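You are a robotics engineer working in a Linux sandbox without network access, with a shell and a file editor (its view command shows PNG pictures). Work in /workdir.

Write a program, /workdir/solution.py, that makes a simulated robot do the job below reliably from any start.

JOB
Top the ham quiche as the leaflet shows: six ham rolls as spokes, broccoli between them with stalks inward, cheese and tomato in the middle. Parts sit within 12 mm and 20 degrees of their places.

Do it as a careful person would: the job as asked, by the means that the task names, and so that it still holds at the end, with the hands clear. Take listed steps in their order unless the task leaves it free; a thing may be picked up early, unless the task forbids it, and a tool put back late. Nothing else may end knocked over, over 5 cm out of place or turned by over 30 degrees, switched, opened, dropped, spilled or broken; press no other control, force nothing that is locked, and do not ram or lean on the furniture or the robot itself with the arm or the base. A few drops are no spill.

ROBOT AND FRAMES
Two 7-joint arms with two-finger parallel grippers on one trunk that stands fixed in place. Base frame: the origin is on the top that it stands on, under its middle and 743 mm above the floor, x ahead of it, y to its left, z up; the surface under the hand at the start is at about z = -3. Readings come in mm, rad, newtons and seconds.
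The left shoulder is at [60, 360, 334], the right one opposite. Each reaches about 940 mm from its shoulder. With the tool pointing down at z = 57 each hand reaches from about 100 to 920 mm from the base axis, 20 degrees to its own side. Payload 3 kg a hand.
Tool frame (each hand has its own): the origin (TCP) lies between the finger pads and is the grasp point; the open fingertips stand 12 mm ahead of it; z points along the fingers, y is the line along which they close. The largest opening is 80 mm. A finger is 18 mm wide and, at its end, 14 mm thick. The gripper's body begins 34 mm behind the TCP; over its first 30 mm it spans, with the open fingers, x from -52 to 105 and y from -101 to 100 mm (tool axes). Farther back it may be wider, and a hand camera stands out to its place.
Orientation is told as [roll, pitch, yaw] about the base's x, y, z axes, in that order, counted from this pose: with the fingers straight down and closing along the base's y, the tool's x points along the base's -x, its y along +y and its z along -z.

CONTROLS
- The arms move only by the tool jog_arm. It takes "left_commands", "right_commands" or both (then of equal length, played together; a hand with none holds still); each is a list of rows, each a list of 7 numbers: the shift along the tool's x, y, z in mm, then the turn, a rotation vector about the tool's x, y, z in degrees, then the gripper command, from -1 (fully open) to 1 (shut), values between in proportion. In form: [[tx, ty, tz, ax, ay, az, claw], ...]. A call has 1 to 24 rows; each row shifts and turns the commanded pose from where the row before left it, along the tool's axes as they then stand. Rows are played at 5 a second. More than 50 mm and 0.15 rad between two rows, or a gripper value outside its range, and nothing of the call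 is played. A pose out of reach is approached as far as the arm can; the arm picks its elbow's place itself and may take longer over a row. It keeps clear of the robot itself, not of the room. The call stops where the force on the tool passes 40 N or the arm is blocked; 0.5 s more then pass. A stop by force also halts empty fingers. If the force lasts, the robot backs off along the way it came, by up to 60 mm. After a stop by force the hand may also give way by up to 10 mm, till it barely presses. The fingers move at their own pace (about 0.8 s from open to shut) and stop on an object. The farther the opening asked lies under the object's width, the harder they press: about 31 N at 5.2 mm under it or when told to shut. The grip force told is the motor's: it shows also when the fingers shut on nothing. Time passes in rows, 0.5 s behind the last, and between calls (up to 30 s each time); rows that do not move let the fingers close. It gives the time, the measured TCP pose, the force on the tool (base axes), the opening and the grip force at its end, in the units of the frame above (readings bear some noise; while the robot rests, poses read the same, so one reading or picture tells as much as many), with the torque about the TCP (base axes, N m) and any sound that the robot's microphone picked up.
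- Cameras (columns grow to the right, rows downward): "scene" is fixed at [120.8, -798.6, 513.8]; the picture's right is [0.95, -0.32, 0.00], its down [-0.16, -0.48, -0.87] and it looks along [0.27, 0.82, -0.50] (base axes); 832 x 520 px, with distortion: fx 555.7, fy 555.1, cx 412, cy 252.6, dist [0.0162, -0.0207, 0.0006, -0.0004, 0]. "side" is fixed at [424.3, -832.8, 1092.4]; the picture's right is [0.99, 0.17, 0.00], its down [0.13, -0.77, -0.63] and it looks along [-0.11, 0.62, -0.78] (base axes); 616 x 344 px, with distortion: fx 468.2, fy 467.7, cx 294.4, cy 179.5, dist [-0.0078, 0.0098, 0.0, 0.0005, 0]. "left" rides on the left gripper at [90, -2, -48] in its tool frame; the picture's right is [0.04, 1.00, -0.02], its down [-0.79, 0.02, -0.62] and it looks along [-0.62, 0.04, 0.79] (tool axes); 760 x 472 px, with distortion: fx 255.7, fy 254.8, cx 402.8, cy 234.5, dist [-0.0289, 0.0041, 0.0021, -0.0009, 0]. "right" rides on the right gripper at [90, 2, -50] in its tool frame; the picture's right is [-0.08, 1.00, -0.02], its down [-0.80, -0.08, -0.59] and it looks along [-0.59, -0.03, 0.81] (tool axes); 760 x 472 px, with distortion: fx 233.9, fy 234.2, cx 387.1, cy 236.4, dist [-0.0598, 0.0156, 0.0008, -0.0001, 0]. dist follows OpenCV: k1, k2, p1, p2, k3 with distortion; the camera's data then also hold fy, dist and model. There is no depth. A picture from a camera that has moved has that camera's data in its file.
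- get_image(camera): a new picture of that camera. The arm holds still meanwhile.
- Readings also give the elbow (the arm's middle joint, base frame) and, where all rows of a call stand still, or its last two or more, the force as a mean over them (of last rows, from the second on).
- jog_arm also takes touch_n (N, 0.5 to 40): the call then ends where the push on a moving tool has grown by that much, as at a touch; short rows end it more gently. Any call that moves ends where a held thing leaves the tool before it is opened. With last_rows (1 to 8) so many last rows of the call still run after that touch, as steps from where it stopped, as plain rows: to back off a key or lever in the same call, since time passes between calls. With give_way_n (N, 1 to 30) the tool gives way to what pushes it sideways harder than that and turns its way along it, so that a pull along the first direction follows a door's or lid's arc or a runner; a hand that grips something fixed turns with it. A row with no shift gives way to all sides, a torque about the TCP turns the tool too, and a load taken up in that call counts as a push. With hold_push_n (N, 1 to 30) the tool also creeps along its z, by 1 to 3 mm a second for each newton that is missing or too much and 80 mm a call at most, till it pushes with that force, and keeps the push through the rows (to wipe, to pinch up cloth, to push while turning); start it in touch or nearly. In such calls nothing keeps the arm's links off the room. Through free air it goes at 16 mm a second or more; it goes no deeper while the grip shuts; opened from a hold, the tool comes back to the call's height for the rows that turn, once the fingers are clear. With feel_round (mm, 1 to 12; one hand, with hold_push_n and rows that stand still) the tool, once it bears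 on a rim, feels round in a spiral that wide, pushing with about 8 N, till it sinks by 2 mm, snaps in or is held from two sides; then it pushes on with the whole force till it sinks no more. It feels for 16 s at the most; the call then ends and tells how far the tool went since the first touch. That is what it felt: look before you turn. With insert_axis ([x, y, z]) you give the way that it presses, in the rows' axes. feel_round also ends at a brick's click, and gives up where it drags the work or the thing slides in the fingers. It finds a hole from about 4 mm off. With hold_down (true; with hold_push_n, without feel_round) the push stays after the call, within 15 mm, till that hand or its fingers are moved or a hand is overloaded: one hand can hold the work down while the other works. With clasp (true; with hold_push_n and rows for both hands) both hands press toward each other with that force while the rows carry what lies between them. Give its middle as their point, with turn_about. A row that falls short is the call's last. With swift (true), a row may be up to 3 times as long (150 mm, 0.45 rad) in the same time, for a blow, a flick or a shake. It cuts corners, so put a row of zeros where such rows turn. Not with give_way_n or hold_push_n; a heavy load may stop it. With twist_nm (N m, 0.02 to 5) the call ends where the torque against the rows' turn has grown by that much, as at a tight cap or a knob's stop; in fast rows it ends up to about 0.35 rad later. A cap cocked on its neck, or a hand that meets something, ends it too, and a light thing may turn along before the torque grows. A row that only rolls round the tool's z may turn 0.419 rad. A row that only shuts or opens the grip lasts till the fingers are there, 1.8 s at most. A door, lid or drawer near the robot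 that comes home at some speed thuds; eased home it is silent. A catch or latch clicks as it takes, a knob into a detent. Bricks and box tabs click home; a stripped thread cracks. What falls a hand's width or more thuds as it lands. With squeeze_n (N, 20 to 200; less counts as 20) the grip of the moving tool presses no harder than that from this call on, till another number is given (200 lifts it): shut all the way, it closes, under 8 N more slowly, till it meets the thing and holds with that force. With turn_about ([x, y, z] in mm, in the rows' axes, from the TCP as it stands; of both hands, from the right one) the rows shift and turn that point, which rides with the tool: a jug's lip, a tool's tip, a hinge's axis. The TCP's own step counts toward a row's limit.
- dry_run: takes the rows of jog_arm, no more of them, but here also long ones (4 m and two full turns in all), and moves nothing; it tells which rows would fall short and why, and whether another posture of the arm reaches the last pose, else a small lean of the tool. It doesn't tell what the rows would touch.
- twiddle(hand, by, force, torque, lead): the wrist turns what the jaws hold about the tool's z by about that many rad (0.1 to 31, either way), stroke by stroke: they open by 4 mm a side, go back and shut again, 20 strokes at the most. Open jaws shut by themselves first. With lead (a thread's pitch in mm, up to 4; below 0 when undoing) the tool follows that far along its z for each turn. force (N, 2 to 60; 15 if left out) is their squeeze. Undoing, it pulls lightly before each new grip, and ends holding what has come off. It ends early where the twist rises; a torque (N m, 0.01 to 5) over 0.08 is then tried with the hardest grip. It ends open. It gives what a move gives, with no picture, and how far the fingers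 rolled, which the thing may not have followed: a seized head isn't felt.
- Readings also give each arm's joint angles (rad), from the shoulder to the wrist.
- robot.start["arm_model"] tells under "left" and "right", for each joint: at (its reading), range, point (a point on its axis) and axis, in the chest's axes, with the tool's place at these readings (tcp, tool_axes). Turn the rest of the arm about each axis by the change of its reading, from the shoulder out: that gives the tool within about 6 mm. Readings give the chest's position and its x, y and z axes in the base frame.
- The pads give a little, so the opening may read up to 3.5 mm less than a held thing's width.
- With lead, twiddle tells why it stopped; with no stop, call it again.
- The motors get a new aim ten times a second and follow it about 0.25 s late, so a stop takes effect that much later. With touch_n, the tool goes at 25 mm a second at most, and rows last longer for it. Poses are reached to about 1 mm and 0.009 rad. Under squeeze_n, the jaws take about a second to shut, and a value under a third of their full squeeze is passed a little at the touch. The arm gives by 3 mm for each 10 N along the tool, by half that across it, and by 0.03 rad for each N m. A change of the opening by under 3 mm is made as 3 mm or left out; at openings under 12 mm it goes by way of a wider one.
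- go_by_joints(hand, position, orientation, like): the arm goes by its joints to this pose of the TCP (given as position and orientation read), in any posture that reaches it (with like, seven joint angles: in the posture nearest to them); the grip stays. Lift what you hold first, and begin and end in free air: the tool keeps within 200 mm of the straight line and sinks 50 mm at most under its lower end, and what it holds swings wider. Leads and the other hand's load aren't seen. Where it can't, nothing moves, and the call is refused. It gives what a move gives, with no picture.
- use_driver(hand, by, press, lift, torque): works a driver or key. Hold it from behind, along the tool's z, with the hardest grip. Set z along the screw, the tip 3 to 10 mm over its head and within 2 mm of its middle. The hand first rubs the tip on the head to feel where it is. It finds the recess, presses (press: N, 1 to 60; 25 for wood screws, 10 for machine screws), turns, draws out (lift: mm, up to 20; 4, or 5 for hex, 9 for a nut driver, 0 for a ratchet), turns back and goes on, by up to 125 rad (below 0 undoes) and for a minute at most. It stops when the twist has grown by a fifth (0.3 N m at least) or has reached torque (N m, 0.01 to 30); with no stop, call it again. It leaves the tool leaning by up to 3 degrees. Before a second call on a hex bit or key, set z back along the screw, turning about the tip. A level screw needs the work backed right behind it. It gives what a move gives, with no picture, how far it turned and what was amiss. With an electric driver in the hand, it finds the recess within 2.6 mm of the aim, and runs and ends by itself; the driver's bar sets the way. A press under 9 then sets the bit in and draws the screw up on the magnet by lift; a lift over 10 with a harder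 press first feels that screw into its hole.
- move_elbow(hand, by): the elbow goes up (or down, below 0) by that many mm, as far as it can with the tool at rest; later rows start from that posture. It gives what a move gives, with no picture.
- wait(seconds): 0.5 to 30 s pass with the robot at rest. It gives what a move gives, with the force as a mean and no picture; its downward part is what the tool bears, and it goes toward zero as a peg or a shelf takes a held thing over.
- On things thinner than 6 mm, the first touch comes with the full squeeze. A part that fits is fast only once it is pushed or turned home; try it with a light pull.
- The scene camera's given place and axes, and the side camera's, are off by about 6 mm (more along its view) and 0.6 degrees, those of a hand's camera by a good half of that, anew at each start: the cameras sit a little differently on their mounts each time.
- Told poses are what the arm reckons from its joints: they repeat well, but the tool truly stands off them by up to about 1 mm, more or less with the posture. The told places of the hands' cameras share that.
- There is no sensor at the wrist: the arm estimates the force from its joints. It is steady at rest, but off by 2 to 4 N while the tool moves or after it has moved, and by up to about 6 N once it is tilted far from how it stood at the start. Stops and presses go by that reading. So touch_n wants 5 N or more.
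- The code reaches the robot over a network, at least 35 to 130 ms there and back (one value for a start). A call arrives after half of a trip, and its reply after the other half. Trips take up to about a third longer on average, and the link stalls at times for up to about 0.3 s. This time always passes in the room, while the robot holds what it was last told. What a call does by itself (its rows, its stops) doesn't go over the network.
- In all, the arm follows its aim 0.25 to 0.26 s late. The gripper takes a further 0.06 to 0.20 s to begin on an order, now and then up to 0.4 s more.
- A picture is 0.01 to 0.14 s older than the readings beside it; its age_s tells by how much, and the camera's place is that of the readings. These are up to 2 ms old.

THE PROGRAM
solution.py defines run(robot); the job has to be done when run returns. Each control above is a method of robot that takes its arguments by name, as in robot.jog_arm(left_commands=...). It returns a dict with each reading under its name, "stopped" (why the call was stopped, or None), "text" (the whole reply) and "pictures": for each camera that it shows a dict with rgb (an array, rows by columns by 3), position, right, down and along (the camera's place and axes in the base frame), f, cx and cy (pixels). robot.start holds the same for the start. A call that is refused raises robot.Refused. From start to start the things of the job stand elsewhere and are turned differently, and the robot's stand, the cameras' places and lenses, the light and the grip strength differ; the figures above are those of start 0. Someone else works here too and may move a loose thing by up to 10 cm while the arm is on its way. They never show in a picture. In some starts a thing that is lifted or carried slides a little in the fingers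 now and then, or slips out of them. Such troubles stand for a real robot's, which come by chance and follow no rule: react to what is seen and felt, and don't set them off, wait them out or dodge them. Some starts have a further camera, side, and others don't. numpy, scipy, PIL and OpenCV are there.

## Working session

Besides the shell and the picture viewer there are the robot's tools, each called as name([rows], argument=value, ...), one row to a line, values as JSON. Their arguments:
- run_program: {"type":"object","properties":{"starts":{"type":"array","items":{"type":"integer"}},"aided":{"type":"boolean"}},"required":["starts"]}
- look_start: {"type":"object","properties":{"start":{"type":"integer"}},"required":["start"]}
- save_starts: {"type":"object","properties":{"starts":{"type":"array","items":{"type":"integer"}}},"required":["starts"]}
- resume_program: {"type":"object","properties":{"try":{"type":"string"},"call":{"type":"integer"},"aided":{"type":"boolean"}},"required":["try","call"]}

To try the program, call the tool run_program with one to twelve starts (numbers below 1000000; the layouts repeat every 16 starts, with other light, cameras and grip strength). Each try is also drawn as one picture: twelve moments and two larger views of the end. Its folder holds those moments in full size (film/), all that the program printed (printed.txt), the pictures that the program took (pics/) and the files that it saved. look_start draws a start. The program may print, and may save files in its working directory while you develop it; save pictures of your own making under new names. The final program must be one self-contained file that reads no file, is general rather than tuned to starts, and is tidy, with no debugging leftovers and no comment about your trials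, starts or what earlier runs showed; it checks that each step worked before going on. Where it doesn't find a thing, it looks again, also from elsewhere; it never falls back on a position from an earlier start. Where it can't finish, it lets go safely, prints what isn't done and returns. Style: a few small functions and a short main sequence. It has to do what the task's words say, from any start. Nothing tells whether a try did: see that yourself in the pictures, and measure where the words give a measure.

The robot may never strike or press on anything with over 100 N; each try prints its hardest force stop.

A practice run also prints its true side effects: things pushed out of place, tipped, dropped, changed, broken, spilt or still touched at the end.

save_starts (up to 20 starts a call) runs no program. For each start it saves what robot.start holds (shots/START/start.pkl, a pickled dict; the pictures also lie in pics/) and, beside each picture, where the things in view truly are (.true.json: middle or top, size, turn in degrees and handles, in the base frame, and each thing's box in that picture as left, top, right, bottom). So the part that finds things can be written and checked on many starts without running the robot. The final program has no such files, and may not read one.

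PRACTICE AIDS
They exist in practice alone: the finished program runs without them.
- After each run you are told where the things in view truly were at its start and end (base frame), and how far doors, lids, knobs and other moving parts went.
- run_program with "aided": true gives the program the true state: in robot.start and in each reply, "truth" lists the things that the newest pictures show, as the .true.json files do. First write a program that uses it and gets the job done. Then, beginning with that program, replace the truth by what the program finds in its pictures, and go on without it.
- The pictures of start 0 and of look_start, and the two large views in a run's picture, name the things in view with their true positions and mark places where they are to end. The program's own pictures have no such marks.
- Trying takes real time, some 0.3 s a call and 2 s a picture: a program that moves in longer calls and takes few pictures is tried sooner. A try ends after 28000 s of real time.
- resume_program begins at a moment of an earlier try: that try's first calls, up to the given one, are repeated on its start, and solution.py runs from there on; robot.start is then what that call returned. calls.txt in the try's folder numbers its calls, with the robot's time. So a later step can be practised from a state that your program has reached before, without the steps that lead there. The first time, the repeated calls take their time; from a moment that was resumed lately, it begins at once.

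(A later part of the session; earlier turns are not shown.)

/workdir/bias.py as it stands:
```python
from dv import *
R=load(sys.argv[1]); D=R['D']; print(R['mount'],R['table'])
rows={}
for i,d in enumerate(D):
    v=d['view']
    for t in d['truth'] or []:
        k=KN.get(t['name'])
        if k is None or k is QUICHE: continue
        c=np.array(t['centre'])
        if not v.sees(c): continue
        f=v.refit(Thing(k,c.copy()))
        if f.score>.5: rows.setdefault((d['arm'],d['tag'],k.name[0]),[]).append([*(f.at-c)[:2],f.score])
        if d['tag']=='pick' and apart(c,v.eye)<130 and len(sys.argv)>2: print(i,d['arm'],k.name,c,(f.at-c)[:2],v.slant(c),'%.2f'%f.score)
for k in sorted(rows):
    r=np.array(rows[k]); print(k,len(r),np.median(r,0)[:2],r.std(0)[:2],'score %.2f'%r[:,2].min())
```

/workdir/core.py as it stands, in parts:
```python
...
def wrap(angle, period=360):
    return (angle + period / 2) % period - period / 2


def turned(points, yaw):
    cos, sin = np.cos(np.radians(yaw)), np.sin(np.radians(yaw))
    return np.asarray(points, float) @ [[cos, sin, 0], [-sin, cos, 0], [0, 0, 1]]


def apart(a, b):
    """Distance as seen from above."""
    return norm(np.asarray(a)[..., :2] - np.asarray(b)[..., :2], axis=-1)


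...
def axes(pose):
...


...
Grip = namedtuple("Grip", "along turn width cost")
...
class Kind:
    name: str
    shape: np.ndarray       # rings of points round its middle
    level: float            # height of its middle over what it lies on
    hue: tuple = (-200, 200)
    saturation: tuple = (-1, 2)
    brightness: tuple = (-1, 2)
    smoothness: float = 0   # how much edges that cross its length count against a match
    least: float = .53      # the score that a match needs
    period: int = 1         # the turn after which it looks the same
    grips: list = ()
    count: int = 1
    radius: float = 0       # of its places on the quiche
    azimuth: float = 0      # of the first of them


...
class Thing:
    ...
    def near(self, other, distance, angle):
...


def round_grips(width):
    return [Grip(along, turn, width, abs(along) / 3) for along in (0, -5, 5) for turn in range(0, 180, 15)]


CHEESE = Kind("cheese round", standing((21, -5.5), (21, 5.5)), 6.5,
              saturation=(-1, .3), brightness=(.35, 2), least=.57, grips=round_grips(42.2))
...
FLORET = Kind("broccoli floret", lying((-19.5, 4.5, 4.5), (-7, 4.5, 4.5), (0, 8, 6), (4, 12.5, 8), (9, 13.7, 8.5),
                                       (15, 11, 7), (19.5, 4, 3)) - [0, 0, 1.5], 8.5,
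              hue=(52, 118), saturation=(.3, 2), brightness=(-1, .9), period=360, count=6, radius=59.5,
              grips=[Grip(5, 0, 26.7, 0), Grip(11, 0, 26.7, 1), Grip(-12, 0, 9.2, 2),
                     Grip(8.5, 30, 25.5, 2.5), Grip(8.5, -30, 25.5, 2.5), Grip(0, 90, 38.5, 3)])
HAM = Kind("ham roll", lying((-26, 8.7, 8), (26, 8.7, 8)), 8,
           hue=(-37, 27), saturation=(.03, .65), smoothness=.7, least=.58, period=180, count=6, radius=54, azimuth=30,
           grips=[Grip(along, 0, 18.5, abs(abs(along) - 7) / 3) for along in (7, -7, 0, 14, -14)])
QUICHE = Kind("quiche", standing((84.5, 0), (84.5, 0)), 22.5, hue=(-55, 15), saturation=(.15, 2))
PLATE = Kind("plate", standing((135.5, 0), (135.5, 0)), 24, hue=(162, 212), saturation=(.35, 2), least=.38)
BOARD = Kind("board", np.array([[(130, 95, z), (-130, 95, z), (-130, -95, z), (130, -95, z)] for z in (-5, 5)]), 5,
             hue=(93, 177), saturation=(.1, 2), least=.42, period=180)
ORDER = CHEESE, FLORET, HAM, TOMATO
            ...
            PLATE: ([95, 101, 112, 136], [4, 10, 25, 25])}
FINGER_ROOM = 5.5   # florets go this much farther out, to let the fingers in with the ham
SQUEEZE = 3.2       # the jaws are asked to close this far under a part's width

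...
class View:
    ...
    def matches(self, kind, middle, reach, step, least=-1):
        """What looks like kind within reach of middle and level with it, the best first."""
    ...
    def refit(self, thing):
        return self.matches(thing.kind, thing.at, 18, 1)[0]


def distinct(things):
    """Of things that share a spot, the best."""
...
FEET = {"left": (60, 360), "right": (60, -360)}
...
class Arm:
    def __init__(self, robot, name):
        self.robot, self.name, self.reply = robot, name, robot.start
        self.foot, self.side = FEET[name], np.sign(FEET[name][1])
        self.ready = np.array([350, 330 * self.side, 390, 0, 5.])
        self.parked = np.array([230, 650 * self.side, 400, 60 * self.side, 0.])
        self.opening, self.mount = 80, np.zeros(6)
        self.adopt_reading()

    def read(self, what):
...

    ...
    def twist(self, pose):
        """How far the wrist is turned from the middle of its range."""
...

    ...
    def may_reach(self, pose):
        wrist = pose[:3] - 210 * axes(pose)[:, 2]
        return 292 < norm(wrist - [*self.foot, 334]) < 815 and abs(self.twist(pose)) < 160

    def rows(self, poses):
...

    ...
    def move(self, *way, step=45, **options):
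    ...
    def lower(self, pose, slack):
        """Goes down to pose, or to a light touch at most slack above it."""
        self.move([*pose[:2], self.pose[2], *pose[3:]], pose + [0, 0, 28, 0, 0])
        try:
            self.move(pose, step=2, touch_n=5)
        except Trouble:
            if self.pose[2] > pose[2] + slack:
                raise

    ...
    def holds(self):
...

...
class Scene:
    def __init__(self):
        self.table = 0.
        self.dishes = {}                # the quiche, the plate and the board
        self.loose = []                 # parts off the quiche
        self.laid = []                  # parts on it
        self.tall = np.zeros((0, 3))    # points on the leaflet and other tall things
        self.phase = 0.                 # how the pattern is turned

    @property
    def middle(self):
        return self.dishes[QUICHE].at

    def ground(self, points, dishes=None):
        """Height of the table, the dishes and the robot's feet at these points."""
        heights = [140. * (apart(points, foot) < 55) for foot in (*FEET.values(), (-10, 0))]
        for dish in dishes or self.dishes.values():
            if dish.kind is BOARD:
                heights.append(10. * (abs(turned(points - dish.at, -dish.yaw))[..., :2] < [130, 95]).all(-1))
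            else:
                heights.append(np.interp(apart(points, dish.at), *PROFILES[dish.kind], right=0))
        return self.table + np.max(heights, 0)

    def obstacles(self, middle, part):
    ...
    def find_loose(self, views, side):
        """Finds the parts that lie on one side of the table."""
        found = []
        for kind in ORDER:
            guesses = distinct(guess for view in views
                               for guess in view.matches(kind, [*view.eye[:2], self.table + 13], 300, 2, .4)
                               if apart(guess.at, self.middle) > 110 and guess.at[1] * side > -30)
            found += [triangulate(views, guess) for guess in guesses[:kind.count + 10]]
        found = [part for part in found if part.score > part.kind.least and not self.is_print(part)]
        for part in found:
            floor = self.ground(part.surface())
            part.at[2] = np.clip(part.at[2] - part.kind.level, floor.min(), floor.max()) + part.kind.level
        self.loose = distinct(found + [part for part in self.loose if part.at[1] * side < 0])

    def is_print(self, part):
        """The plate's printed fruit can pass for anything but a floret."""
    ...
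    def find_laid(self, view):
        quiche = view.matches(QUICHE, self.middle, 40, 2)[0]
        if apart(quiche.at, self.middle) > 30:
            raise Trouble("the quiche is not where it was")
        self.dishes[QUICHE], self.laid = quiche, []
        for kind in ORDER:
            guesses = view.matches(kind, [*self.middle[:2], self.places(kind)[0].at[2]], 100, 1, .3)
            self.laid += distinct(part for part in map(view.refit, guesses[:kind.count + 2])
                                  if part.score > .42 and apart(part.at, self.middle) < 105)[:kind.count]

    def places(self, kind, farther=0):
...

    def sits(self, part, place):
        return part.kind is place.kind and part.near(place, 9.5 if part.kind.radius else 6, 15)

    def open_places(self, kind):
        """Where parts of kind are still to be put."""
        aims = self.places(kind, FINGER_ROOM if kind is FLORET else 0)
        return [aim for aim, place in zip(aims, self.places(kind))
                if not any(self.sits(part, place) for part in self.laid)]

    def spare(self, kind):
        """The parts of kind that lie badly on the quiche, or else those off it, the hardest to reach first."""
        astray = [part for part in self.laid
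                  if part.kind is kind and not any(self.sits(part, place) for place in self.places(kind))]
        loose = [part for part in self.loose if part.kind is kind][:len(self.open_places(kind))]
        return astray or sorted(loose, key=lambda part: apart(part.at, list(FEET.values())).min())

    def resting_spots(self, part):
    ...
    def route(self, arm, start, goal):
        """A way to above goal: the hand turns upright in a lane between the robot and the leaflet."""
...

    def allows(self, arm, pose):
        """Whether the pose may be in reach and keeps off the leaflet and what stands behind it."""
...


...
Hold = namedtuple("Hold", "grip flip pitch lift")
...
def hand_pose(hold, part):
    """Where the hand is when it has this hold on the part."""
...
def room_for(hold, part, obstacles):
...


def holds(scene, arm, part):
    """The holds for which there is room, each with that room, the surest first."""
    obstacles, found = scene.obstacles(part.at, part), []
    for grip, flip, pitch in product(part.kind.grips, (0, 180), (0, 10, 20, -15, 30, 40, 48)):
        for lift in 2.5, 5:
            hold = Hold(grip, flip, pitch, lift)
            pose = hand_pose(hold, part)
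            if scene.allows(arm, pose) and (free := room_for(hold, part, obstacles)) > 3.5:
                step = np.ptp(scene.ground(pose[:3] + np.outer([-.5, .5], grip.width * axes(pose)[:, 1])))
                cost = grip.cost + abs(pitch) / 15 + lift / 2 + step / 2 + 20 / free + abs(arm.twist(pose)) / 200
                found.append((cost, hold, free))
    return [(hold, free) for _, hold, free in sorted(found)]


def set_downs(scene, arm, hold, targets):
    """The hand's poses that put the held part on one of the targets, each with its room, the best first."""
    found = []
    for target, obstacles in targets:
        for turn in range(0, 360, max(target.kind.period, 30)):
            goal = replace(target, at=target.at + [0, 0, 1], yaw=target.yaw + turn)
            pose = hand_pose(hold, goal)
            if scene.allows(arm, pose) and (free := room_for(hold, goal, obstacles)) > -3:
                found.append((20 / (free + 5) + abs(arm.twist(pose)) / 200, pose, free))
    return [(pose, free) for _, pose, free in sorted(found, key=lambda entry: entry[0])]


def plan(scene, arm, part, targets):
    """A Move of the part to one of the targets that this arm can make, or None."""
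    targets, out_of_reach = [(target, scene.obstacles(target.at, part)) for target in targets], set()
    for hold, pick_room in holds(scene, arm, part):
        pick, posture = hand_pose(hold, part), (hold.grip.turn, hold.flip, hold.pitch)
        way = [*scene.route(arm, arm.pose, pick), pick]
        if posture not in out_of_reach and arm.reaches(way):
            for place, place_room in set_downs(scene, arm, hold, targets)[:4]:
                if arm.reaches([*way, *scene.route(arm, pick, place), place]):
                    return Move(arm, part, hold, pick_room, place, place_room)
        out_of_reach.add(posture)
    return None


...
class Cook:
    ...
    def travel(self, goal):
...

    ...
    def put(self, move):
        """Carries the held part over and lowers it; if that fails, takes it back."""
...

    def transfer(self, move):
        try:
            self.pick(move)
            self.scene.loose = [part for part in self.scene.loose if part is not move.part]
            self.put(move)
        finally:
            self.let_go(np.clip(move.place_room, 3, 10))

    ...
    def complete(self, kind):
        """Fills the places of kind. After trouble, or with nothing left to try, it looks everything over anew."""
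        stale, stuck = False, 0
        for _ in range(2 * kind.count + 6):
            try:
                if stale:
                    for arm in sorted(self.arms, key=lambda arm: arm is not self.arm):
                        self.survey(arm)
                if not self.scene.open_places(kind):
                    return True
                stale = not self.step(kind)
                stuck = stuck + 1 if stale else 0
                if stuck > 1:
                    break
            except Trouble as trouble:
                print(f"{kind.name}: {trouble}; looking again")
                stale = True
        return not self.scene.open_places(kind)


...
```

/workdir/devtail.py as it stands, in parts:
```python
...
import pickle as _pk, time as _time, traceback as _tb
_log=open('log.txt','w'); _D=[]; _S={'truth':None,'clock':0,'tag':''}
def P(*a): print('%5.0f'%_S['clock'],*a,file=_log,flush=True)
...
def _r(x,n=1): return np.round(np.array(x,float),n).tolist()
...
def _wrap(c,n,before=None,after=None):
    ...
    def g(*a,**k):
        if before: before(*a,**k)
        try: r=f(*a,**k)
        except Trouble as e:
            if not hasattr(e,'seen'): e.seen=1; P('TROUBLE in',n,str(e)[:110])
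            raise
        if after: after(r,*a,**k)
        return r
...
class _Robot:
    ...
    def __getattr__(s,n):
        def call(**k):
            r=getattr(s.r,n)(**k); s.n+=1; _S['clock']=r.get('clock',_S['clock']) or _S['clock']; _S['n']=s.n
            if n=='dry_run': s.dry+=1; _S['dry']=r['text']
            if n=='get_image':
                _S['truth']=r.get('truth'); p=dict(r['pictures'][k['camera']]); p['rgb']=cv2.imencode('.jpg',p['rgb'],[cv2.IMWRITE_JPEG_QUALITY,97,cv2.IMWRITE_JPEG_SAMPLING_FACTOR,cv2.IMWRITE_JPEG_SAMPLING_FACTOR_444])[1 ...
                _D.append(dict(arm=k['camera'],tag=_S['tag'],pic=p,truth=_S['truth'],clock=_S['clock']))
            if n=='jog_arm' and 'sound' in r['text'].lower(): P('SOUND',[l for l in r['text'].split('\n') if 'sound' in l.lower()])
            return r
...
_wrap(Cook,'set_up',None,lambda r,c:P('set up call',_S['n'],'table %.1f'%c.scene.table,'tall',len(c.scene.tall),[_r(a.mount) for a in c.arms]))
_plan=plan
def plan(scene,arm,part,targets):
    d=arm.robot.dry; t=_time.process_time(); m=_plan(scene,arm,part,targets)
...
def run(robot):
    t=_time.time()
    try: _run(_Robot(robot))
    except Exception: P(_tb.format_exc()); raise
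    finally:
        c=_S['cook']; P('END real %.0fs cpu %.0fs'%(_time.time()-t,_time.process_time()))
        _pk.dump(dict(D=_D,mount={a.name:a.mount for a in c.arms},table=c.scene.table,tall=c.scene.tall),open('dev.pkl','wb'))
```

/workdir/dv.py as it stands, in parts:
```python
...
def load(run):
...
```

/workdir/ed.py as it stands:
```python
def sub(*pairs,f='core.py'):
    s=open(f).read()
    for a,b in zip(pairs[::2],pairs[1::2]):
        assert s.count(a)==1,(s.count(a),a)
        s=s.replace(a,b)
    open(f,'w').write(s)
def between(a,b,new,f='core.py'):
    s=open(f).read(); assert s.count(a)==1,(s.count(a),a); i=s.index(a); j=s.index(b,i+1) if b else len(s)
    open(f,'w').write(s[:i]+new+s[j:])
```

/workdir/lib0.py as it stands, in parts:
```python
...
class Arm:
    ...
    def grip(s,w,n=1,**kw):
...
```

```bash
cd /workdir && python3 - <<'E'
from ed import *
sub('''            if n=='dry_run': s.dry+=1; _S['dry']=r['text']
''','''            if n=='dry_run':
                s.dry+=1; _S['dry']=r['text']
                if 'every row is in reach' not in r['text']: print(s.n,len(list(k.values())[0]),_S.get('way'),r['text'][:400].replace('\\n',' '),file=_dry,flush=True)
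''','''_log=open('log.txt','w');''','''_log=open('log.txt','w'); _dry=open('dry.txt','w'); _SN={};''',
'''_plan=plan
''','''def _snap(c,*a):
    sc=c.scene; f=lambda L:[(p.kind.name,p.at.tolist(),float(p.yaw),float(p.score)) for p in L]
    _SN[_S.get('n',0)]=dict(dishes=f(sc.dishes.values()),loose=f(sc.loose),laid=f(sc.laid),phase=float(sc.phase),arm=c.arm.name,opening=c.arm.opening)
_wrap(Cook,'step',_snap)
_wrap(Arm,'reaches',lambda a,w:_S.update(way=(a.name,_r(w[min(8,len(w)-1)],0),_r(w[-1],0))))
_plan=plan
''','''tall=c.scene.tall)''','''tall=c.scene.tall,snaps=_SN)''',
"P('TROUBLE in',n,str(e)[:110])","P('TROUBLE in',n,str(e)[:70],(_r(a[1][-1],0),_r(a[0].pose,0),_r(a[0].read('joint angles'),2),a[0].reply['text'][:300]) if 'short' in str(e) else '')",f='devtail.py')
E
cat > mkresume.py <<'E'
# python3 mkresume.py run call [body.py]: solution.py that resumes from the snapshot at or before call
import sys,pickle,glob,numpy as np
R=pickle.load(open(glob.glob(f'runs/{sys.argv[1]}*')[0]+'/dev.pkl','rb'))
n=max(k for k in R['snaps'] if k<=int(sys.argv[2])); print('resume at call',n)
s=open('core.py').read()+open('devtail.py').read()+f'''
def _restore(c):
    s={R['snaps'][n]!r}; sc=c.scene; K={{k.name:k for k in ORDER+(QUICHE,PLATE,BOARD)}}
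    f=lambda L:[Thing(K[n],np.array(a),y,q) for n,a,y,q in L]
    sc.table={float(R['table'])}; sc.tall=np.array({R['tall'].round(1).tolist()}); sc.phase=s['phase']
    sc.dishes={{d.kind:d for d in f(s['dishes'])}}; sc.loose=f(s['loose']); sc.laid=f(s['laid'])
    for a in c.arms:
        a.mount=np.array({ {k:v.tolist() for k,v in R['mount'].items()} }[a.name])
        if a.name==s['arm']: c.arm=a; a.opening=s['opening']
Cook.set_up=_restore
'''
if len(sys.argv)>3: s+=open(sys.argv[3]).read()
open('solution.py','w').write(s)
E
cat core.py > solution.py; cat >> solution.py <<'E'
def run(robot):
    c=Cook(robot); a=c.arm=c.arms[0]; sc=c.scene; sc.table=-9.6; sc.dishes[QUICHE]=Thing(QUICHE,np.array([359,-116,13.]))
    def dry(pick,place):
        pick,place=np.array(pick,float),np.array(place,float)
        w=[*sc.route(a,a.pose,pick),pick]; w+=[*sc.route(a,pick,place),place]
        print(pick,place,robot.dry_run(**a.rows(w))['text'][:500])
    print(a.read('joint angles'))
    dry([282,178,9.5,205,0],[326,-56,33,300,0]); dry([282,178,9.5,25,0],[326,-56,33,120,0]); dry([286,177,9.5,200,0],[325,-56,33,300,0]); dry([270,173,12,22,40],[331,-67,36,120,40])
    for g in [270,173,12,22,40],[331,-67,36,120,40],[282,178,9.5,205,0],[326,-56,33,300,0],[282,178,9.5,25,0],[326,-56,33,120,0]:
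        try: c.travel(np.array(g,float))
        except Trouble as e: print(e,a.reply['text'][:400])
        print(g,a.read('position'),a.read('joint angles'))
    print([j['range'] for j in robot.start['arm_model']['left']['joints']] if 'arm_model' in robot.start else '')
E
```

```text
(no output)
```

resume_program(try="017_start3", call=303)

```text
start 3: the program crashed; ended at 502 s after 12 calls; force stops 0; side effects: none; picture: runs/018_start3/film.png
truly, at the start (base frame, mm): ham quiche middle [361.0, -116.0, 14.0], turned -79.0 degrees; broccoli floret middle [190.0, 167.0, 3.0], turned -73.0 degrees; broccoli floret middle [233.0, 123.0, 3.0], turned 95.0 degrees; broccoli floret middle [247.0, 73.0, 3.0], turned 3.0 degrees; broccoli floret middle [249.0, 195.0, 3.0], turned -176.0 degrees; broccoli floret middle [278.0, 159.0, 3.0], turned -42.0 degrees; broccoli floret middle [329.0, 114.0, 3.0], turned -15.0 degrees; ham roll middle [319.0, -362.0, 8.0], turned -159.0 degrees; ham roll middle [343.0, -398.0, 8.0], turned 34.0 degrees; ham roll middle [341.0, -454.0, 8.0], turned 24.0 degrees; ham roll middle [429.0, -308.0, 8.0], turned -13.0 degrees; ham roll middle [438.0, -367.0, 8.0], turned 21.0 degrees; ham roll middle [451.0, -427.0, 8.0], turned -71.0 degrees; goat cheese round middle [498.0, -428.0, 7.0], turned -56.0 degrees; cherry tomato half middle [232.0, -375.0, -2.0], turned -164.0 degrees; quiche leaflet middle [604.0, -74.0, 123.0], turned -76.0 degrees
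truly, at the end (base frame, mm): ham quiche middle [359.0, -116.0, 14.0], turned -79.0 degrees; broccoli floret middle [294.0, -118.0, 25.0], turned 176.0 degrees; broccoli floret middle [328.0, -165.0, 25.0], turned -118.0 degrees; broccoli floret middle [391.0, -59.0, 25.0], turned 60.0 degrees; broccoli floret middle [422.0, -116.0, 25.0], turned 10.0 degrees; broccoli floret middle [390.0, -172.0, 25.0], turned -60.0 degrees; broccoli floret middle [278.0, 177.0, 3.0], turned 24.0 degrees; ham roll middle [319.0, -362.0, 8.0], turned -159.0 degrees; ham roll middle [343.0, -398.0, 8.0], turned 34.0 degrees; ham roll middle [341.0, -454.0, 8.0], turned 24.0 degrees; ham roll middle [429.0, -308.0, 8.0], turned -13.0 degrees; ham roll middle [438.0, -367.0, 8.0], turned 21.0 degrees; ham roll middle [451.0, -427.0, 8.0], turned -71.0 degrees; goat cheese round middle [359.0, -120.0, 23.0], turned 4.0 degrees; cherry tomato half middle [232.0, -375.0, -2.0], turned -164.0 degrees; floret plate middle [263.0, 141.0, 3.0], turned -59.0 degrees
[-0.595 -0.948  0.518  2.59   0.389  1.531 -0.328]
[282.  178.    9.5 205.    0. ] [326. -56.  33. 300.   0.] every row is in reach
[282.  178.    9.5  25.    0. ] [326. -56.  33. 120.   0.] every row is in reach
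[286.  177.    9.5 200.    0. ] [325. -56.  33. 300.   0.] every row is in reach
[270. 173.  12.  22.  40.] [331. -67.  36. 120.  40.] every row is in reach
[270, 173, 12, 22, 40] [271.5 173.3  80.6] [-1.353 -0.375  1.904  2.719  0.979  1.15   0.049]
the left arm fell short clock: 476.7
left_position: [344.4, -67.5, 82.4]
left_orientation: [-0.014, 0.222, 2.094]
left_wrist_force: [0.4, -0.1, -0.5]
left_torque: [0.02, 0.26, -0.24]
left_grip_width: 79.9
left_grip_force: 0.1
left_joint angles: [-1.756, -0.372, 2.838, 2.447, 0.604, 0.141, -3.662]
left_elbow: [118.9, 178.8, 599.9]
left hand out of reach, approached as far as the arm can: row 20 (row 20: joint 3, 7 at its 
[331, -67, 36, 120, 40] [344.4 -67.5  82.4] [-1.756 -0.372  2.838  2.447  0.604  0.141 -3.662]
[282, 178, 9.5, 205, 0] [282.  177.9  80.3] [-1.499  0.115  1.995  3.032 -0.604  0.188 -1.609]
[326, -56, 33, 300, 0] [326.3 -55.7  80.3] [-1.03  -0.665  2.114  2.334  0.988  0.688 -0.717]
[282, 178, 9.5, 25, 0] [282.4 178.9  80.6] [-0.565 -0.592  1.649  2.937  1.354  0.607  0.229]
[326, -56, 33, 120, 0] [326.3 -55.5  80.5] [-1.539 -0.387  2.597  2.395  0.459  0.456 -3.513]
Traceback (most recent call last):
  File "solution.py", line 798, in run
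    print([j['range'] for j in robot.start['arm_model']['left']['joints']] if 'arm_model' in robot.start else '')
                               ~~~~~~~~~~~~~~~~~~~~~~~~~~~~~~~~^^^^^^^^^^
KeyError: 'joints'
```

```bash
cd /workdir && python3 - <<'E'
from ed import *
sub('''    azimuth: float = 0      # of the first of them
''','''    azimuth: float = 0      # of the first of them
''',
'''FINGER_ROOM = 5.5   # florets go this much farther out, to let the fingers in with the ham
''','''OUTSET = {FLORET: 3.5, HAM: 2}  # they go this much farther out, to leave room for the fingers and the cheese
''','''SQUEEZE = 3.2       # the''','''SQUEEZE = 3.2                   # the''',
'''grips=[Grip(along, 0, 18.5, abs(abs(along) - 7) / 3) for along in (7, -7, 0, 14, -14)])''','''grips=[Grip(along, 0, 18.5, abs(along) / 5) for along in (0, 7, -7, 14, -14)])''',
'''< 815 and abs(self.twist(pose)) < 160''','''< 815 and abs(self.twist(pose)) + abs(pose[4]) < 160''',
'''        try:
            self.move(pose, step=2, touch_n=5)''','''        lag = np.r_[self.pose[:3] - self.read("position"), 0, 0]
        try:
            self.move(pose + lag, step=2, touch_n=5)''',
'''        self.loose = []                 # parts off the quiche
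        self.laid = []                  # parts on it
''','''        self.laid = []                  # parts on the quiche
        self.sighted = []               # what looks like a part elsewhere
''','''    def ground(self, points, dishes=None):''','''    @property
    def loose(self):
        """The likeliest of the sighted parts, as many as the quiche lacks."""
        sighted = sorted(self.sighted, key=lambda part: (self.may_be_print(part), -part.score))
        return [part for kind in ORDER for part in of(kind, sighted)[:kind.count - len(of(kind, self.laid))]]

    def ground(self, points, dishes=None):''',
'''part.score > part.kind.least and not self.is_print(part)]''','''part.score > part.kind.least]''',
'''        self.loose = distinct(found + [part for part in self.loose if part.at[1] * side < 0])

    def is_print(self, part):''','''        self.sighted = distinct(found + [part for part in self.sighted if part.at[1] * side < 0])

    def may_be_print(self, part):''',
'''apart(guess.at, self.middle) > 110 and''','''apart(guess.at, self.middle) > 105 and''',
'''            guesses = view.matches(kind, [*self.middle[:2], self.places(kind)[0].at[2]], 100, 1, .3)
            self.laid += distinct(part for part in map(view.refit, guesses[:kind.count + 2])
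                                  if part.score > .42 and apart(part.at, self.middle) < 105)[:kind.count]
''','''            guesses = view.matches(kind, [*self.middle[:2], self.places(kind)[0].at[2]], 105, 1, .3)
            fits = [view.refit(guess) for guess in guesses if apart(guess.at, self.middle) < 105]
            self.laid += distinct(part for part in fits if part.score > .42)[:kind.count]
        self.follow_turn()

    def follow_turn(self):
        """Turns the pattern along if the laid parts show that the quiche was turned."""
        turns = [wrap(part.yaw - part.kind.azimuth - self.phase, 60) for part in self.laid if part.kind.radius]
        common = np.exp(6j * np.radians(turns)).sum()
        if abs(common) > max(1.8, .7 * len(turns)) and abs(np.angle(common, deg=True)) > 6 * 6:
            self.phase += np.angle(common, deg=True) / 6
''',
'''        return part.kind is place.kind and part.near(place, 9.5 if part.kind.radius else 6, 15)
''','''        """Until the ham comes there is room to correct a part, so the limits are tighter."""
        limits = (11, 18) if of(HAM, self.laid) else (8.5 if part.kind.radius else 5.5, 11)
        return part.kind is place.kind and part.near(place, *limits)
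''',
'''self.places(kind, FINGER_ROOM if kind is FLORET else 0)''','''self.places(kind, OUTSET.get(kind, 0))''',
'''        astray = [part for part in self.laid
                  if part.kind is kind and not any(self.sits(part, place) for place in self.places(kind))]
        loose = [part for part in self.loose if part.kind is kind][:len(self.open_places(kind))]
        return astray or sorted(loose, key=lambda part: apart(part.at, list(FEET.values())).min())
''','''        astray = [part for part in of(kind, self.laid)
                  if not any(self.sits(part, place) for place in self.places(kind))]
        return astray or sorted(of(kind, self.loose), key=lambda part: apart(part.at, list(FEET.values())).min())
''',
'''def round_grips(width):''','''def of(kind, things):
    return [thing for thing in things if thing.kind is kind]


def round_grips(width):''',
'''            self.scene.loose = [part for part in self.scene.loose if part is not move.part]
            self.put(move)
''','''            self.scene.sighted = [part for part in self.scene.sighted if part is not move.part]
            self.put(move)
            self.arm.failed = []
''','''    def transfer(self, move):
        try:
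''','''    def transfer(self, move):
        self.arm.failed.append(move.hold)
        try:
''','''        self.opening, self.mount = 80, np.zeros(6)
''','''        self.opening, self.mount = 80, np.zeros(6)
        self.failed = []    # the holds tried since one last worked
''','for _ in range(2 * kind.count + 6):','for _ in range(3 * kind.count + 7):')
between('def holds(scene','def plan(','''def holds(scene, arm, part):
    """The holds for which there is room, each with that room, the surest first."""
    obstacles, found = scene.obstacles(part.at, part), []
    least_room = -2 if part in scene.laid else 3.5
    for hold in map(Hold._make, product(part.kind.grips, (0, 180), (0, 10, 20, -15, 30, 40, 48), (3, 5))):
        pose = hand_pose(hold, part)
        if scene.allows(arm, pose) and (free := room_for(hold, part, obstacles)) > least_room:
            step = np.ptp(scene.ground(pose[:3] + np.outer([-.5, .5], hold.grip.width * axes(pose)[:, 1])))
            repeats = sum((old.grip == hold.grip) + (old[1:3] == hold[1:3]) for old in arm.failed)
            cost = hold.grip.cost + abs(hold.pitch) / 15 + hold.lift / 2 + step / 2 + 30 / (free + 3) + repeats
            found.append((cost + abs(arm.twist(pose)) / 200, hold, free))
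    return [(hold, free) for _, hold, free in sorted(found)]


def set_downs(scene, arm, hold, targets):
    """The hand's poses that put the held part on one of the targets, each with its room, the best first.

    Where the fingers do not fit between the neighbours, they stay just above them.
    """
    found = []
    for target, obstacles in targets:
        for turn, height in product(range(0, 360, max(target.kind.period, 30)), (1, 4, 7, 9, 11, 14)):
            goal = replace(target, at=target.at + [0, 0, height], yaw=target.yaw + turn)
            pose = hand_pose(hold, goal)
            if scene.allows(arm, pose) and (free := room_for(hold, goal, obstacles)) > 1.5:
                found.append((15 / free + height / 2 + abs(arm.twist(pose)) / 200, pose, free))
    return [(pose, free) for _, pose, free in sorted(found, key=lambda entry: entry[0])]


''')
E
python3 - <<'E'
import sys; sys.path.insert(0,'/workdir')
from dv import *
import time
class Rb:
    start={'left_position':[350,330,390],'left_orientation':[0,0,0]}
a=Arm(Rb,'left'); sc=Scene(); sc.dishes[QUICHE]=Thing(QUICHE,np.array([350,0,22.]))
sc.laid=sc.places(FLORET,3.5)+sc.places(CHEESE)
t=sc.open_places(HAM)[0]; ob=sc.obstacles(t.at,None)
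for g in HAM.grips: print(g.along,[round(room_for(Hold(g,0,0,3),replace(t,at=t.at+[0,0,h]),ob),1) for h in (1,4,7,9,11,14)])
sc.laid=sc.places(CHEESE); t=sc.open_places(FLORET)[0]; ob=sc.obstacles(t.at,None)
for g in FLORET.grips:
  for f,p in (0,0),(0,20),(0,40),(180,20),(180,40): print(g[:2],f,p,[round(room_for(Hold(g,f,p,3),replace(t,at=t.at+[0,0,h]),ob),1) for h in (1,7,14)],end=' ')
  print()
t0=time.time(); set_downs(sc,a,Hold(HAM.grips[0],0,0,3),[(t,sc.obstacles(t.at,None)) for t in sc.open_places(HAM)]); print(time.time()-t0)
E
```

```text
0 [np.float64(-1.1), np.float64(-0.7), np.float64(0.0), np.float64(1.0), np.float64(3.9), np.float64(18.3)]
7 [np.float64(-1.1), np.float64(-0.7), np.float64(0.4), np.float64(1.0), np.float64(3.9), np.float64(14.4)]
-7 [np.float64(-3.7), np.float64(-2.7), np.float64(-0.9), np.float64(0.6), np.float64(4.3), np.float64(21.5)]
14 [np.float64(-1.1), np.float64(-0.7), np.float64(0.4), np.float64(1.0), np.float64(3.9), np.float64(10.1)]
-14 [np.float64(-5.1), np.float64(-3.8), np.float64(-1.4), np.float64(0.6), np.float64(6.3), np.float64(24.8)]
(5, 0) 0 0 [np.float64(5.5), np.float64(7.5), np.float64(10.1)] (5, 0) 0 20 [np.float64(5.6), np.float64(7.9), np.float64(11.6)] (5, 0) 0 40 [np.float64(2.9), np.float64(5.6), np.float64(9.3)] (5, 0) 180 20 [np.float64(4.7), np.float64(6.4), np.float64(8.3)] (5, 0) 180 40 [np.float64(6.6), np.float64(8.7), np.float64(13.0)] 
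(11, 0) 0 0 [np.float64(1.5), np.float64(3.5), np.float64(5.5)] (11, 0) 0 20 [np.float64(2.6), np.float64(5.2), np.float64(7.7)] (11, 0) 0 40 [np.float64(-0.4), np.float64(3.5), np.float64(8.2)] (11, 0) 180 20 [np.float64(1.7), np.float64(3.0), np.float64(6.1)] (11, 0) 180 40 [np.float64(3.3), np.float64(6.0), np.float64(10.1)] 
(-12, 0) 0 0 [np.float64(18.4), np.float64(19.0), np.float64(21.0)] (-12, 0) 0 20 [np.float64(15.3), np.float64(15.4), np.float64(21.3)] (-12, 0) 0 40 [np.float64(6.8), np.float64(11.4), np.float64(16.8)] (-12, 0) 180 20 [np.float64(16.9), np.float64(18.9), np.float64(21.1)] (-12, 0) 180 40 [np.float64(6.9), np.float64(11.5), np.float64(17.3)] 
(8.5, 30) 0 0 [np.float64(-2.9), np.float64(-1.6), np.float64(0.7)] (8.5, 30) 0 20 [np.float64(-1.9), np.float64(-0.2), np.float64(1.7)] (8.5, 30) 0 40 [np.float64(-1.9), np.float64(0.4), np.float64(2.9)] (8.5, 30) 180 20 [np.float64(-1.9), np.float64(-0.5), np.float64(3.1)] (8.5, 30) 180 40 [np.float64(-0.9), np.float64(1.8), np.float64(5.0)] 
(8.5, -30) 0 0 [np.float64(-2.9), np.float64(-1.6), np.float64(0.7)] (8.5, -30) 0 20 [np.float64(-1.9), np.float64(-0.2), np.float64(1.7)] (8.5, -30) 0 40 [np.float64(-1.9), np.float64(0.4), np.float64(2.9)] (8.5, -30) 180 20 [np.float64(-1.9), np.float64(-0.5), np.float64(3.1)] (8.5, -30) 180 40 [np.float64(-0.9), np.float64(1.8), np.float64(5.0)] 
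(0, 90) 0 0 [np.float64(-4.5), np.float64(-3.0), np.float64(-0.3)] (0, 90) 0 20 [np.float64(-3.8), np.float64(-1.9), np.float64(-0.0)] (0, 90) 0 40 [np.float64(-3.8), np.float64(-1.8), np.float64(0.2)] (0, 90) 180 20 [np.float64(-3.8), np.float64(-1.9), np.float64(-0.0)] (0, 90) 180 40 [np.float64(-3.8), np.float64(-1.8), np.float64(0.2)] 
0.02436089515686035
```

```bash
cd /workdir && python3 - <<'E'
from ed import *
sub('''    for hold in map(Hold._make, product(part.kind.grips, (0, 180), (0, 10, 20, -15, 30, 40, 48), (3, 5))):''',
'''    lifts = [5] if part.kind is HAM else [2.5, 5]
    for hold in map(Hold._make, product(part.kind.grips, (0, 180), (0, 10, 20, -15, 30, 40, 48), lifts)):''')
E
cat core.py devtail.py > solution.py
```

```text
(no output)
```

run_program(starts=[3,1,2,11], aided=true)

```text
start 3: the program ran to its end; ended at 1110 s after 660 calls; force stops 0; side effects: none; picture: runs/019_start3/film.png
truly, at the start (base frame, mm): ham quiche middle [361.0, -116.0, 14.0], turned -79.0 degrees; broccoli floret middle [190.0, 167.0, 3.0], turned -73.0 degrees; broccoli floret middle [233.0, 123.0, 3.0], turned 95.0 degrees; broccoli floret middle [247.0, 73.0, 3.0], turned 3.0 degrees; broccoli floret middle [249.0, 195.0, 3.0], turned -176.0 degrees; broccoli floret middle [278.0, 159.0, 3.0], turned -42.0 degrees; broccoli floret middle [329.0, 114.0, 3.0], turned -15.0 degrees; ham roll middle [319.0, -362.0, 8.0], turned -159.0 degrees; ham roll middle [343.0, -398.0, 8.0], turned 34.0 degrees; ham roll middle [341.0, -454.0, 8.0], turned 24.0 degrees; ham roll middle [429.0, -308.0, 8.0], turned -13.0 degrees; ham roll middle [438.0, -367.0, 8.0], turned 21.0 degrees; ham roll middle [451.0, -427.0, 8.0], turned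 -71.0 degrees; goat cheese round middle [498.0, -428.0, 7.0], turned -56.0 degrees; cherry tomato half middle [232.0, -375.0, -2.0], turned -164.0 degrees; quiche leaflet middle [604.0, -74.0, 123.0], turned -76.0 degrees
truly, at the end (base frame, mm): ham quiche middle [361.0, -116.0, 14.0], turned -79.0 degrees; broccoli floret middle [202.0, 206.0, 3.0], turned -79.0 degrees; broccoli floret middle [330.0, -171.0, 25.0], turned -120.0 degrees; broccoli floret middle [332.0, -65.0, 25.0], turned 117.0 degrees; broccoli floret middle [392.0, -63.0, 25.0], turned 60.0 degrees; broccoli floret middle [298.0, -117.0, 25.0], turned 180.0 degrees; broccoli floret middle [394.0, -171.0, 25.0], turned -60.0 degrees; ham roll middle [319.0, -362.0, 8.0], turned -159.0 degrees; ham roll middle [343.0, -398.0, 8.0], turned 34.0 degrees; ham roll middle [341.0, -454.0, 8.0], turned 24.0 degrees; ham roll middle [429.0, -308.0, 8.0], turned -13.0 degrees; ham roll middle [438.0, -367.0, 8.0], turned 21.0 degrees; ham roll middle [451.0, -427.0, 8.0], turned -71.0 degrees; goat cheese round middle [361.0, -119.0, 23.0], turned 4.0 degrees; cherry tomato half middle [232.0, -375.0, -2.0], turned -164.0 degrees; small juice bottle middle [244.0, 547.0, 42.0], turned 104.0 degrees
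broccoli floret: stopped in row 5 (left hand): the held thing left the tool; the commanded pose is now the measured one; looking again
broccoli floret: the left arm fell short; looking again
broccoli floret: stopped in row 9 (left hand): the force on the tool changed by as much as was asked; the commanded pose now lies on the row's line, as far along as the tool got; looking again
broccoli floret: stopped in row 16 (right hand): the force on the tool changed by as much as was asked; the commanded pose now lies on the row's line, as far along as the tool got; looking again
Not done: a broccoli floret could not be put in its place

start 1: the program ran to its end; ended at 559 s after 339 calls; force stops 0; side effects: none; picture: runs/019_start1/film.png
truly, at the start (base frame, mm): ham quiche middle [367.0, 87.0, 16.0], turned -104.0 degrees; broccoli floret middle [408.0, 410.0, 5.0], turned 77.0 degrees; broccoli floret middle [342.0, 388.0, 5.0], turned -164.0 degrees; broccoli floret middle [358.0, 323.0, 5.0], turned -69.0 degrees; broccoli floret middle [464.0, 376.0, 5.0], turned 136.0 degrees; broccoli floret middle [423.0, 344.0, 5.0], turned -89.0 degrees; broccoli floret middle [432.0, 278.0, 5.0], turned 46.0 degrees; ham roll middle [218.0, -96.0, 10.0], turned 103.0 degrees; ham roll middle [210.0, -156.0, 10.0], turned -3.0 degrees; ham roll middle [203.0, -224.0, 10.0], turned 121.0 degrees; ham roll middle [320.0, -131.0, 10.0], turned -63.0 degrees; ham roll middle [290.0, -165.0, 10.0], turned 121.0 degrees; ham roll middle [274.0, -245.0, 10.0], turned -133.0 degrees; goat cheese round middle [247.0, -302.0, 9.0], turned 82.0 degrees; cherry tomato half middle [166.0, -210.0, 11.0], turned 115.0 degrees; floret plate middle [410.0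, 354.0, 5.0], turned -104.0 degrees
truly, at the end (base frame, mm): ham quiche middle [367.0, 87.0, 16.0], turned -104.0 degrees; broccoli floret middle [398.0, 138.0, 27.0], turned 61.0 degrees; broccoli floret middle [335.0, 140.0, 27.0], turned 120.0 degrees; broccoli floret middle [335.0, 31.0, 27.0], turned -118.0 degrees; broccoli floret middle [305.0, 84.0, 27.0], turned 179.0 degrees; broccoli floret middle [397.0, 29.0, 27.0], turned -60.0 degrees; broccoli floret middle [389.0, 281.0, 5.0], turned 46.0 degrees; ham roll middle [218.0, -96.0, 10.0], turned 103.0 degrees; ham roll middle [210.0, -156.0, 10.0], turned -3.0 degrees; ham roll middle [203.0, -224.0, 10.0], turned 121.0 degrees; ham roll middle [320.0, -131.0, 10.0], turned -63.0 degrees; ham roll middle [290.0, -165.0, 10.0], turned 121.0 degrees; ham roll middle [274.0, -245.0, 10.0], turned -133.0 degrees; goat cheese round middle [367.0, 82.0, 25.0], turned 143.0 degrees; cherry tomato half middle [166.0, -210.0, 11.0], turned 115.0 degrees; small salt pot middle [397.0, 781.0, 19.0], turned 77.0 degrees
truly, parts that move: window handle turns from 0 (shut) to 90 (open) degrees: 0 at the start, 0 to 0 on the way, 0 at the end
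Not done: a broccoli floret could not be put in its place

start 2: the program ran to its end; ended at 2867 s after 1841 calls; force stops 1, the hardest at 40 N; side effects: none; picture: runs/019_start2/film.png
truly, at the start (base frame, mm): ham quiche middle [342.0, -118.0, 22.0], turned -76.0 degrees; broccoli floret middle [279.0, 236.0, 11.0], turned 85.0 degrees; broccoli floret middle [222.0, 211.0, 11.0], turned -103.0 degrees; broccoli floret middle [272.0, 134.0, 11.0], turned -121.0 degrees; broccoli floret middle [329.0, 257.0, 11.0], turned -149.0 degrees; broccoli floret middle [341.0, 192.0, 11.0], turned 16.0 degrees; broccoli floret middle [316.0, 132.0, 11.0], turned 17.0 degrees; ham roll middle [307.0, -287.0, 17.0], turned -177.0 degrees; ham roll middle [282.0, -353.0, 17.0], turned -165.0 degrees; ham roll middle [309.0, -398.0, 17.0], turned 177.0 degrees; ham roll middle [391.0, -296.0, 17.0], turned 175.0 degrees; ham roll middle [375.0, -346.0, 17.0], turned -94.0 degrees; ham roll middle [376.0, -396.0, 17.0], turned -169.0 degrees; goat cheese round middle [274.0, -488.0, 15.0], turned 160.0 degrees; cherry tomato half middle [210.0, -316.0, 7.0], turned -105.0 degrees; quiche leaflet middle [607.0, -89.0, 131.0], turned -90.0 degrees
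truly, at the end (base frame, mm): ham quiche middle [342.0, -118.0, 22.0], turned -76.0 degrees; broccoli floret middle [374.0, -64.0, 33.0], turned 60.0 degrees; broccoli floret middle [311.0, -173.0, 33.0], turned -120.0 degrees; broccoli floret middle [372.0, -173.0, 33.0], turned -61.0 degrees; broccoli floret middle [275.0, -124.0, 33.0], turned 176.0 degrees; broccoli floret middle [408.0, -116.0, 33.0], turned 0.0 degrees; broccoli floret middle [311.0, -61.0, 33.0], turned 121.0 degrees; ham roll middle [292.0, -147.0, 33.0], turned -150.0 degrees; ham roll middle [342.0, -64.0, 33.0], turned -90.0 degrees; ham roll middle [343.0, -179.0, 33.0], turned -92.0 degrees; ham roll middle [391.0, -296.0, 17.0], turned 175.0 degrees; ham roll middle [393.0, -143.0, 33.0], turned -30.0 degrees; ham roll middle [337.0, -434.0, 17.0], turned -168.0 degrees; goat cheese round middle [344.0, -123.0, 31.0], turned -138.0 degrees; cherry tomato half middle [210.0, -316.0, 7.0], turned -105.0 degrees; boiled egg middle [292.0, 661.0, 30.0], turned 94.0 degrees
broccoli floret: the left arm fell short; looking again
broccoli floret: the right arm fell short; looking again
ham roll: the quiche is not where it was; looking again
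ham roll: the quiche is not where it was; looking again
ham roll: the fingers missed the ham roll; looking again
ham roll: the ham roll is not where it was; looking again
ham roll: the quiche is not where it was; looking again
ham roll: stopped in row 15 (right hand): the force on the tool changed by as much as was asked; the commanded pose now lies on the row's line, as far along as the tool got; looking again
ham roll: the ham roll is not where it was; looking again
ham roll: the ham roll is not where it was; looking again
ham roll: the ham roll is not where it was; looking again
ham roll: the quiche is not where it was; looking again
ham roll: the quiche is not where it was; looking again
ham roll: the ham roll is not where it was; looking again
ham roll: the ham roll is not where it was; looking again
ham roll: the quiche is not where it was; looking again
ham roll: stopped in row 14 (right hand): the force on the tool changed by as much as was asked; the commanded pose now lies on the row's line, as far along as the tool got; looking again
ham roll: the left arm fell short; looking again
ham roll: stopped in row 15 (right hand): the force on the tool changed by as much as was asked; the commanded pose now lies on the row's line, as far along as the tool got; looking again
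Not done: a ham roll could not be put in its place

start 11: the program ran to its end; ended at 902 s after 569 calls; force stops 0; side effects: none; picture: runs/019_start11/film.png
truly, at the start (base frame, mm): ham quiche middle [331.0, 143.0, 21.0], turned 175.0 degrees; broccoli floret middle [281.0, 516.0, 10.0], turned -146.0 degrees; broccoli floret middle [298.0, 458.0, 10.0], turned -134.0 degrees; broccoli floret middle [303.0, 379.0, 10.0], turned -72.0 degrees; broccoli floret middle [379.0, 499.0, 10.0], turned 135.0 degrees; broccoli floret middle [341.0, 457.0, 10.0], turned -131.0 degrees; broccoli floret middle [377.0, 384.0, 10.0], turned 57.0 degrees; ham roll middle [305.0, -29.0, 15.0], turned -135.0 degrees; ham roll middle [276.0, -93.0, 15.0], turned -176.0 degrees; ham roll middle [275.0, -168.0, 15.0], turned 45.0 degrees; ham roll middle [368.0, -46.0, 15.0], turned -63.0 degrees; ham roll middle [347.0, -97.0, 15.0], turned 163.0 degrees; ham roll middle [375.0, -138.0, 15.0], turned 22.0 degrees; goat cheese round middle [373.0, -206.0, 14.0], turned -113.0 degrees; cherry tomato half middle [286.0, -214.0, 16.0], turned 60.0 degrees; quiche leaflet middle [588.0, 140.0, 130.0], turned -90.0 degrees
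truly, at the end (base frame, mm): ham quiche middle [331.0, 143.0, 21.0], turned 175.0 degrees; broccoli floret middle [393.0, 144.0, 32.0], turned 0.0 degrees; broccoli floret middle [300.0, 197.0, 32.0], turned 119.0 degrees; broccoli floret middle [361.0, 90.0, 32.0], turned -60.0 degrees; broccoli floret middle [362.0, 198.0, 32.0], turned 60.0 degrees; broccoli floret middle [266.0, 145.0, 32.0], turned -180.0 degrees; broccoli floret middle [401.0, 344.0, 10.0], turned 57.0 degrees; ham roll middle [305.0, -29.0, 15.0], turned -135.0 degrees; ham roll middle [276.0, -93.0, 15.0], turned -176.0 degrees; ham roll middle [275.0, -168.0, 15.0], turned 45.0 degrees; ham roll middle [368.0, -46.0, 15.0], turned -63.0 degrees; ham roll middle [347.0, -97.0, 15.0], turned 163.0 degrees; ham roll middle [375.0, -138.0, 15.0], turned 22.0 degrees; goat cheese round middle [329.0, 142.0, 30.0], turned -83.0 degrees; cherry tomato half middle [286.0, -214.0, 16.0], turned 60.0 degrees; small juice bottle middle [384.0, 833.0, 49.0], turned 91.0 degrees
truly, parts that move: window handle turns from 0 (shut) to 90 (open) degrees: 0 at the start, 0 to 0 on the way, 0 at the end
broccoli floret: the left arm fell short; looking again
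broccoli floret: the left arm fell short; looking again
Not done: a broccoli floret could not be put in its place
```

```bash
cd /workdir; grep -v "^ *[0-9]* *low\|grip " runs/019_start1/log.txt | cut -c1-230 | sed -n 1,32p; tail -1 runs/019_start1/log.txt; cut -c1-330 runs/019_start1/dry.txt | sed -n '1,3p;$p'
```

```text
  105 loose 1 q[366.3, 86.1, 15.1]0(0.69) p[410.1, 353.5, 16.6]0(0.66) b[358.2, 323.1, 5.1]291(0.81) b[342.8, 388.7, 5.1]195(0.79) b[423.0, 344.4, 5.1]273(0.77) b[432.2, 278.5, 5.1]48(0.69) b[464.8, 376.7, 5.1]130(0.68) b[407.7, 4
  105 loose -1 b[244.8, -200.6, -2.4]76(0.72) c[248.2, -301.8, 9.1]0(0.90) h[209.5, -156.6, 10.6]-2(0.87) h[289.8, -165.6, 10.6]121(0.85) h[273.3, -244.5, 10.6]47(0.83) h[218.8, -96.3, 10.6]103(0.80) h[318.7, -131.8, 10.6]118(0.80
  140 laid [367.7, 84.7]
  140 set up call 103 table -7.4 tall 698 [[2.4, -2.7, 3.3, -0.1, -0.4, 0.4], [3.2, 0.9, 6.2, -0.2, -0.0, 0.1]]
  140 MOVE call 105 right c[248.2, -301.8, 9.1]0(0.90) (0, 30, 42.2) (0, 20, 2.5) room 10.6 -> [368.0, 87.0, 38.0, 90.0, 20.0] room 19.1
  173 laid [367.1, 85.4] c0:0.6,-3.6,0(0.91)
  185 MOVE call 125 left b[342.8, 388.7, 5.1]195(0.79) (-12, 0, 9.2) (180, 0, 2.5) room 6.7 -> [342.0, 130.0, 35.0, 300.0, 0.0] room 18.2
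  216 laid [367.8, 84.0] c0:0.3,-2.4,0(0.90) b120:4.4,-0.3,1(0.74)
  216 MOVE call 142 left b[358.2, 323.1, 5.1]291(0.81) (5, 0, 26.7) (0, 0, 2.5) room 5.2 -> [334.0, 25.0, 35.0, 240.0, 0.0] room 5.1
  251 laid [367.8, 83.4] c0:0.2,-1.9,0(0.89) b240:2.8,-1.0,-0(0.73) b120:4.7,-0.3,0(0.72)
  251 MOVE call 160 left b[407.7, 410.2, 5.1]77(0.62) (5, 0, 26.7) (180, 0, 2.5) room 11.4 -> [402.0, 142.0, 35.0, 240.0, 0.0] room 5.1
  286 laid [367.3, 83.0] c0:0.7,-1.4,0(0.91) b120:5.1,-1.0,1(0.74) b240:2.5,-0.9,0(0.73) b60:3.9,-0.3,0(0.71)
  286 MOVE call 178 left b[423.0, 344.4, 5.1]273(0.77) (5, 0, 26.7) (0, 0, 2.5) room 13.4 -> [401.0, 24.0, 35.0, 300.0, 0.0] room 5.1
  320 laid [367.3, 83.7] c0:0.5,-2.1,0(0.90) b240:3.3,-0.6,1(0.74) b120:4.5,-0.5,1(0.73) b300:4.3,-1.1,-1(0.72) b60:3.2,-0.4,1(0.71)
  320 MOVE call 195 left b[464.8, 376.7, 5.1]130(0.68) (5, 0, 26.7) (180, 0, 2.5) room 8.4 -> [299.0, 84.0, 35.0, 360.0, 0.0] room 5.5
  352 laid [367.7, 83.7] c0:0.1,-2.3,0(0.91) b240:3.5,-1.1,1(0.73) b180:3.5,0.1,-1(0.71) b120:4.7,-0.1,1(0.71) b60:2.7,-0.2,0(0.70) b300:4.1,-1.3,-1(0.70)
  352 SLIDE call 210
  370 slid True
  389 loose 1 q[367.1, 85.5, 15.1]0(0.56) p[397.3, 395.3, 16.6]0(0.68) b[419.3, 319.1, 5.1]47(0.69)
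  407 laid [367.5, 83.7] c0:0.1,-2.0,0(0.89) b300:4.0,-1.2,-0(0.75) b240:3.4,-0.9,1(0.74) b120:4.7,-0.3,1(0.73) b60:3.1,-0.4,0(0.71) b180:3.5,-0.2,-1(0.69)
  407 SLIDE call 244
  425 slid True
  443 loose 1 q[367.1, 86.0, 15.1]0(0.55) p[366.8, 356.7, 16.6]0(0.69) b[388.6, 281.6, 5.1]47(0.70)
  461 laid [368.2, 83.7] c0:-0.3,-2.4,0(0.89) b300:3.8,-1.4,-0(0.77) b120:5.0,-0.1,1(0.72) b60:3.1,-0.1,0(0.72) b240:3.0,-1.4,0(0.71) b180:3.5,-0.3,-1(0.71)
  461 SLIDE call 278
  461 slid False
  481 loose 1 q[367.2, 85.9, 15.1]0(0.57) p[366.6, 356.8, 16.6]0(0.69) b[388.8, 281.6, 5.1]47(0.70)
  502 laid [368.8, 83.1] c0:-0.7,-1.6,0(0.91) b300:3.1,-1.9,0(0.73) b120:5.8,0.5,1(0.72) b240:3.4,-2.3,1(0.70) b60:2.7,1.2,1(0.69) b180:4.6,-0.5,-1(0.68)
  528 loose -1 b[244.8, -200.9, -2.4]76(0.74) h[209.4, -156.8, 10.6]-2(0.87) h[273.6, -244.9, 10.6]48(0.86) h[289.9, -165.6, 10.6]121(0.85) h[218.7, -96.3, 10.6]103(0.80) h[318.7, -131.9, 10.6]117(0.80) h[203.8, -224.2, 10.6]121(0
  550 laid [368.0, 83.3] c0:-0.6,-1.9,0(0.91) b120:5.1,0.1,2(0.76) b300:3.5,-1.6,0(0.74) b240:3.3,-1.6,0(0.73) b180:3.8,-0.3,-1(0.73) b60:3.1,0.3,1(0.70)
  550 SLIDE call 337
  550 slid False
  559 END real 718s cpu 134s
```

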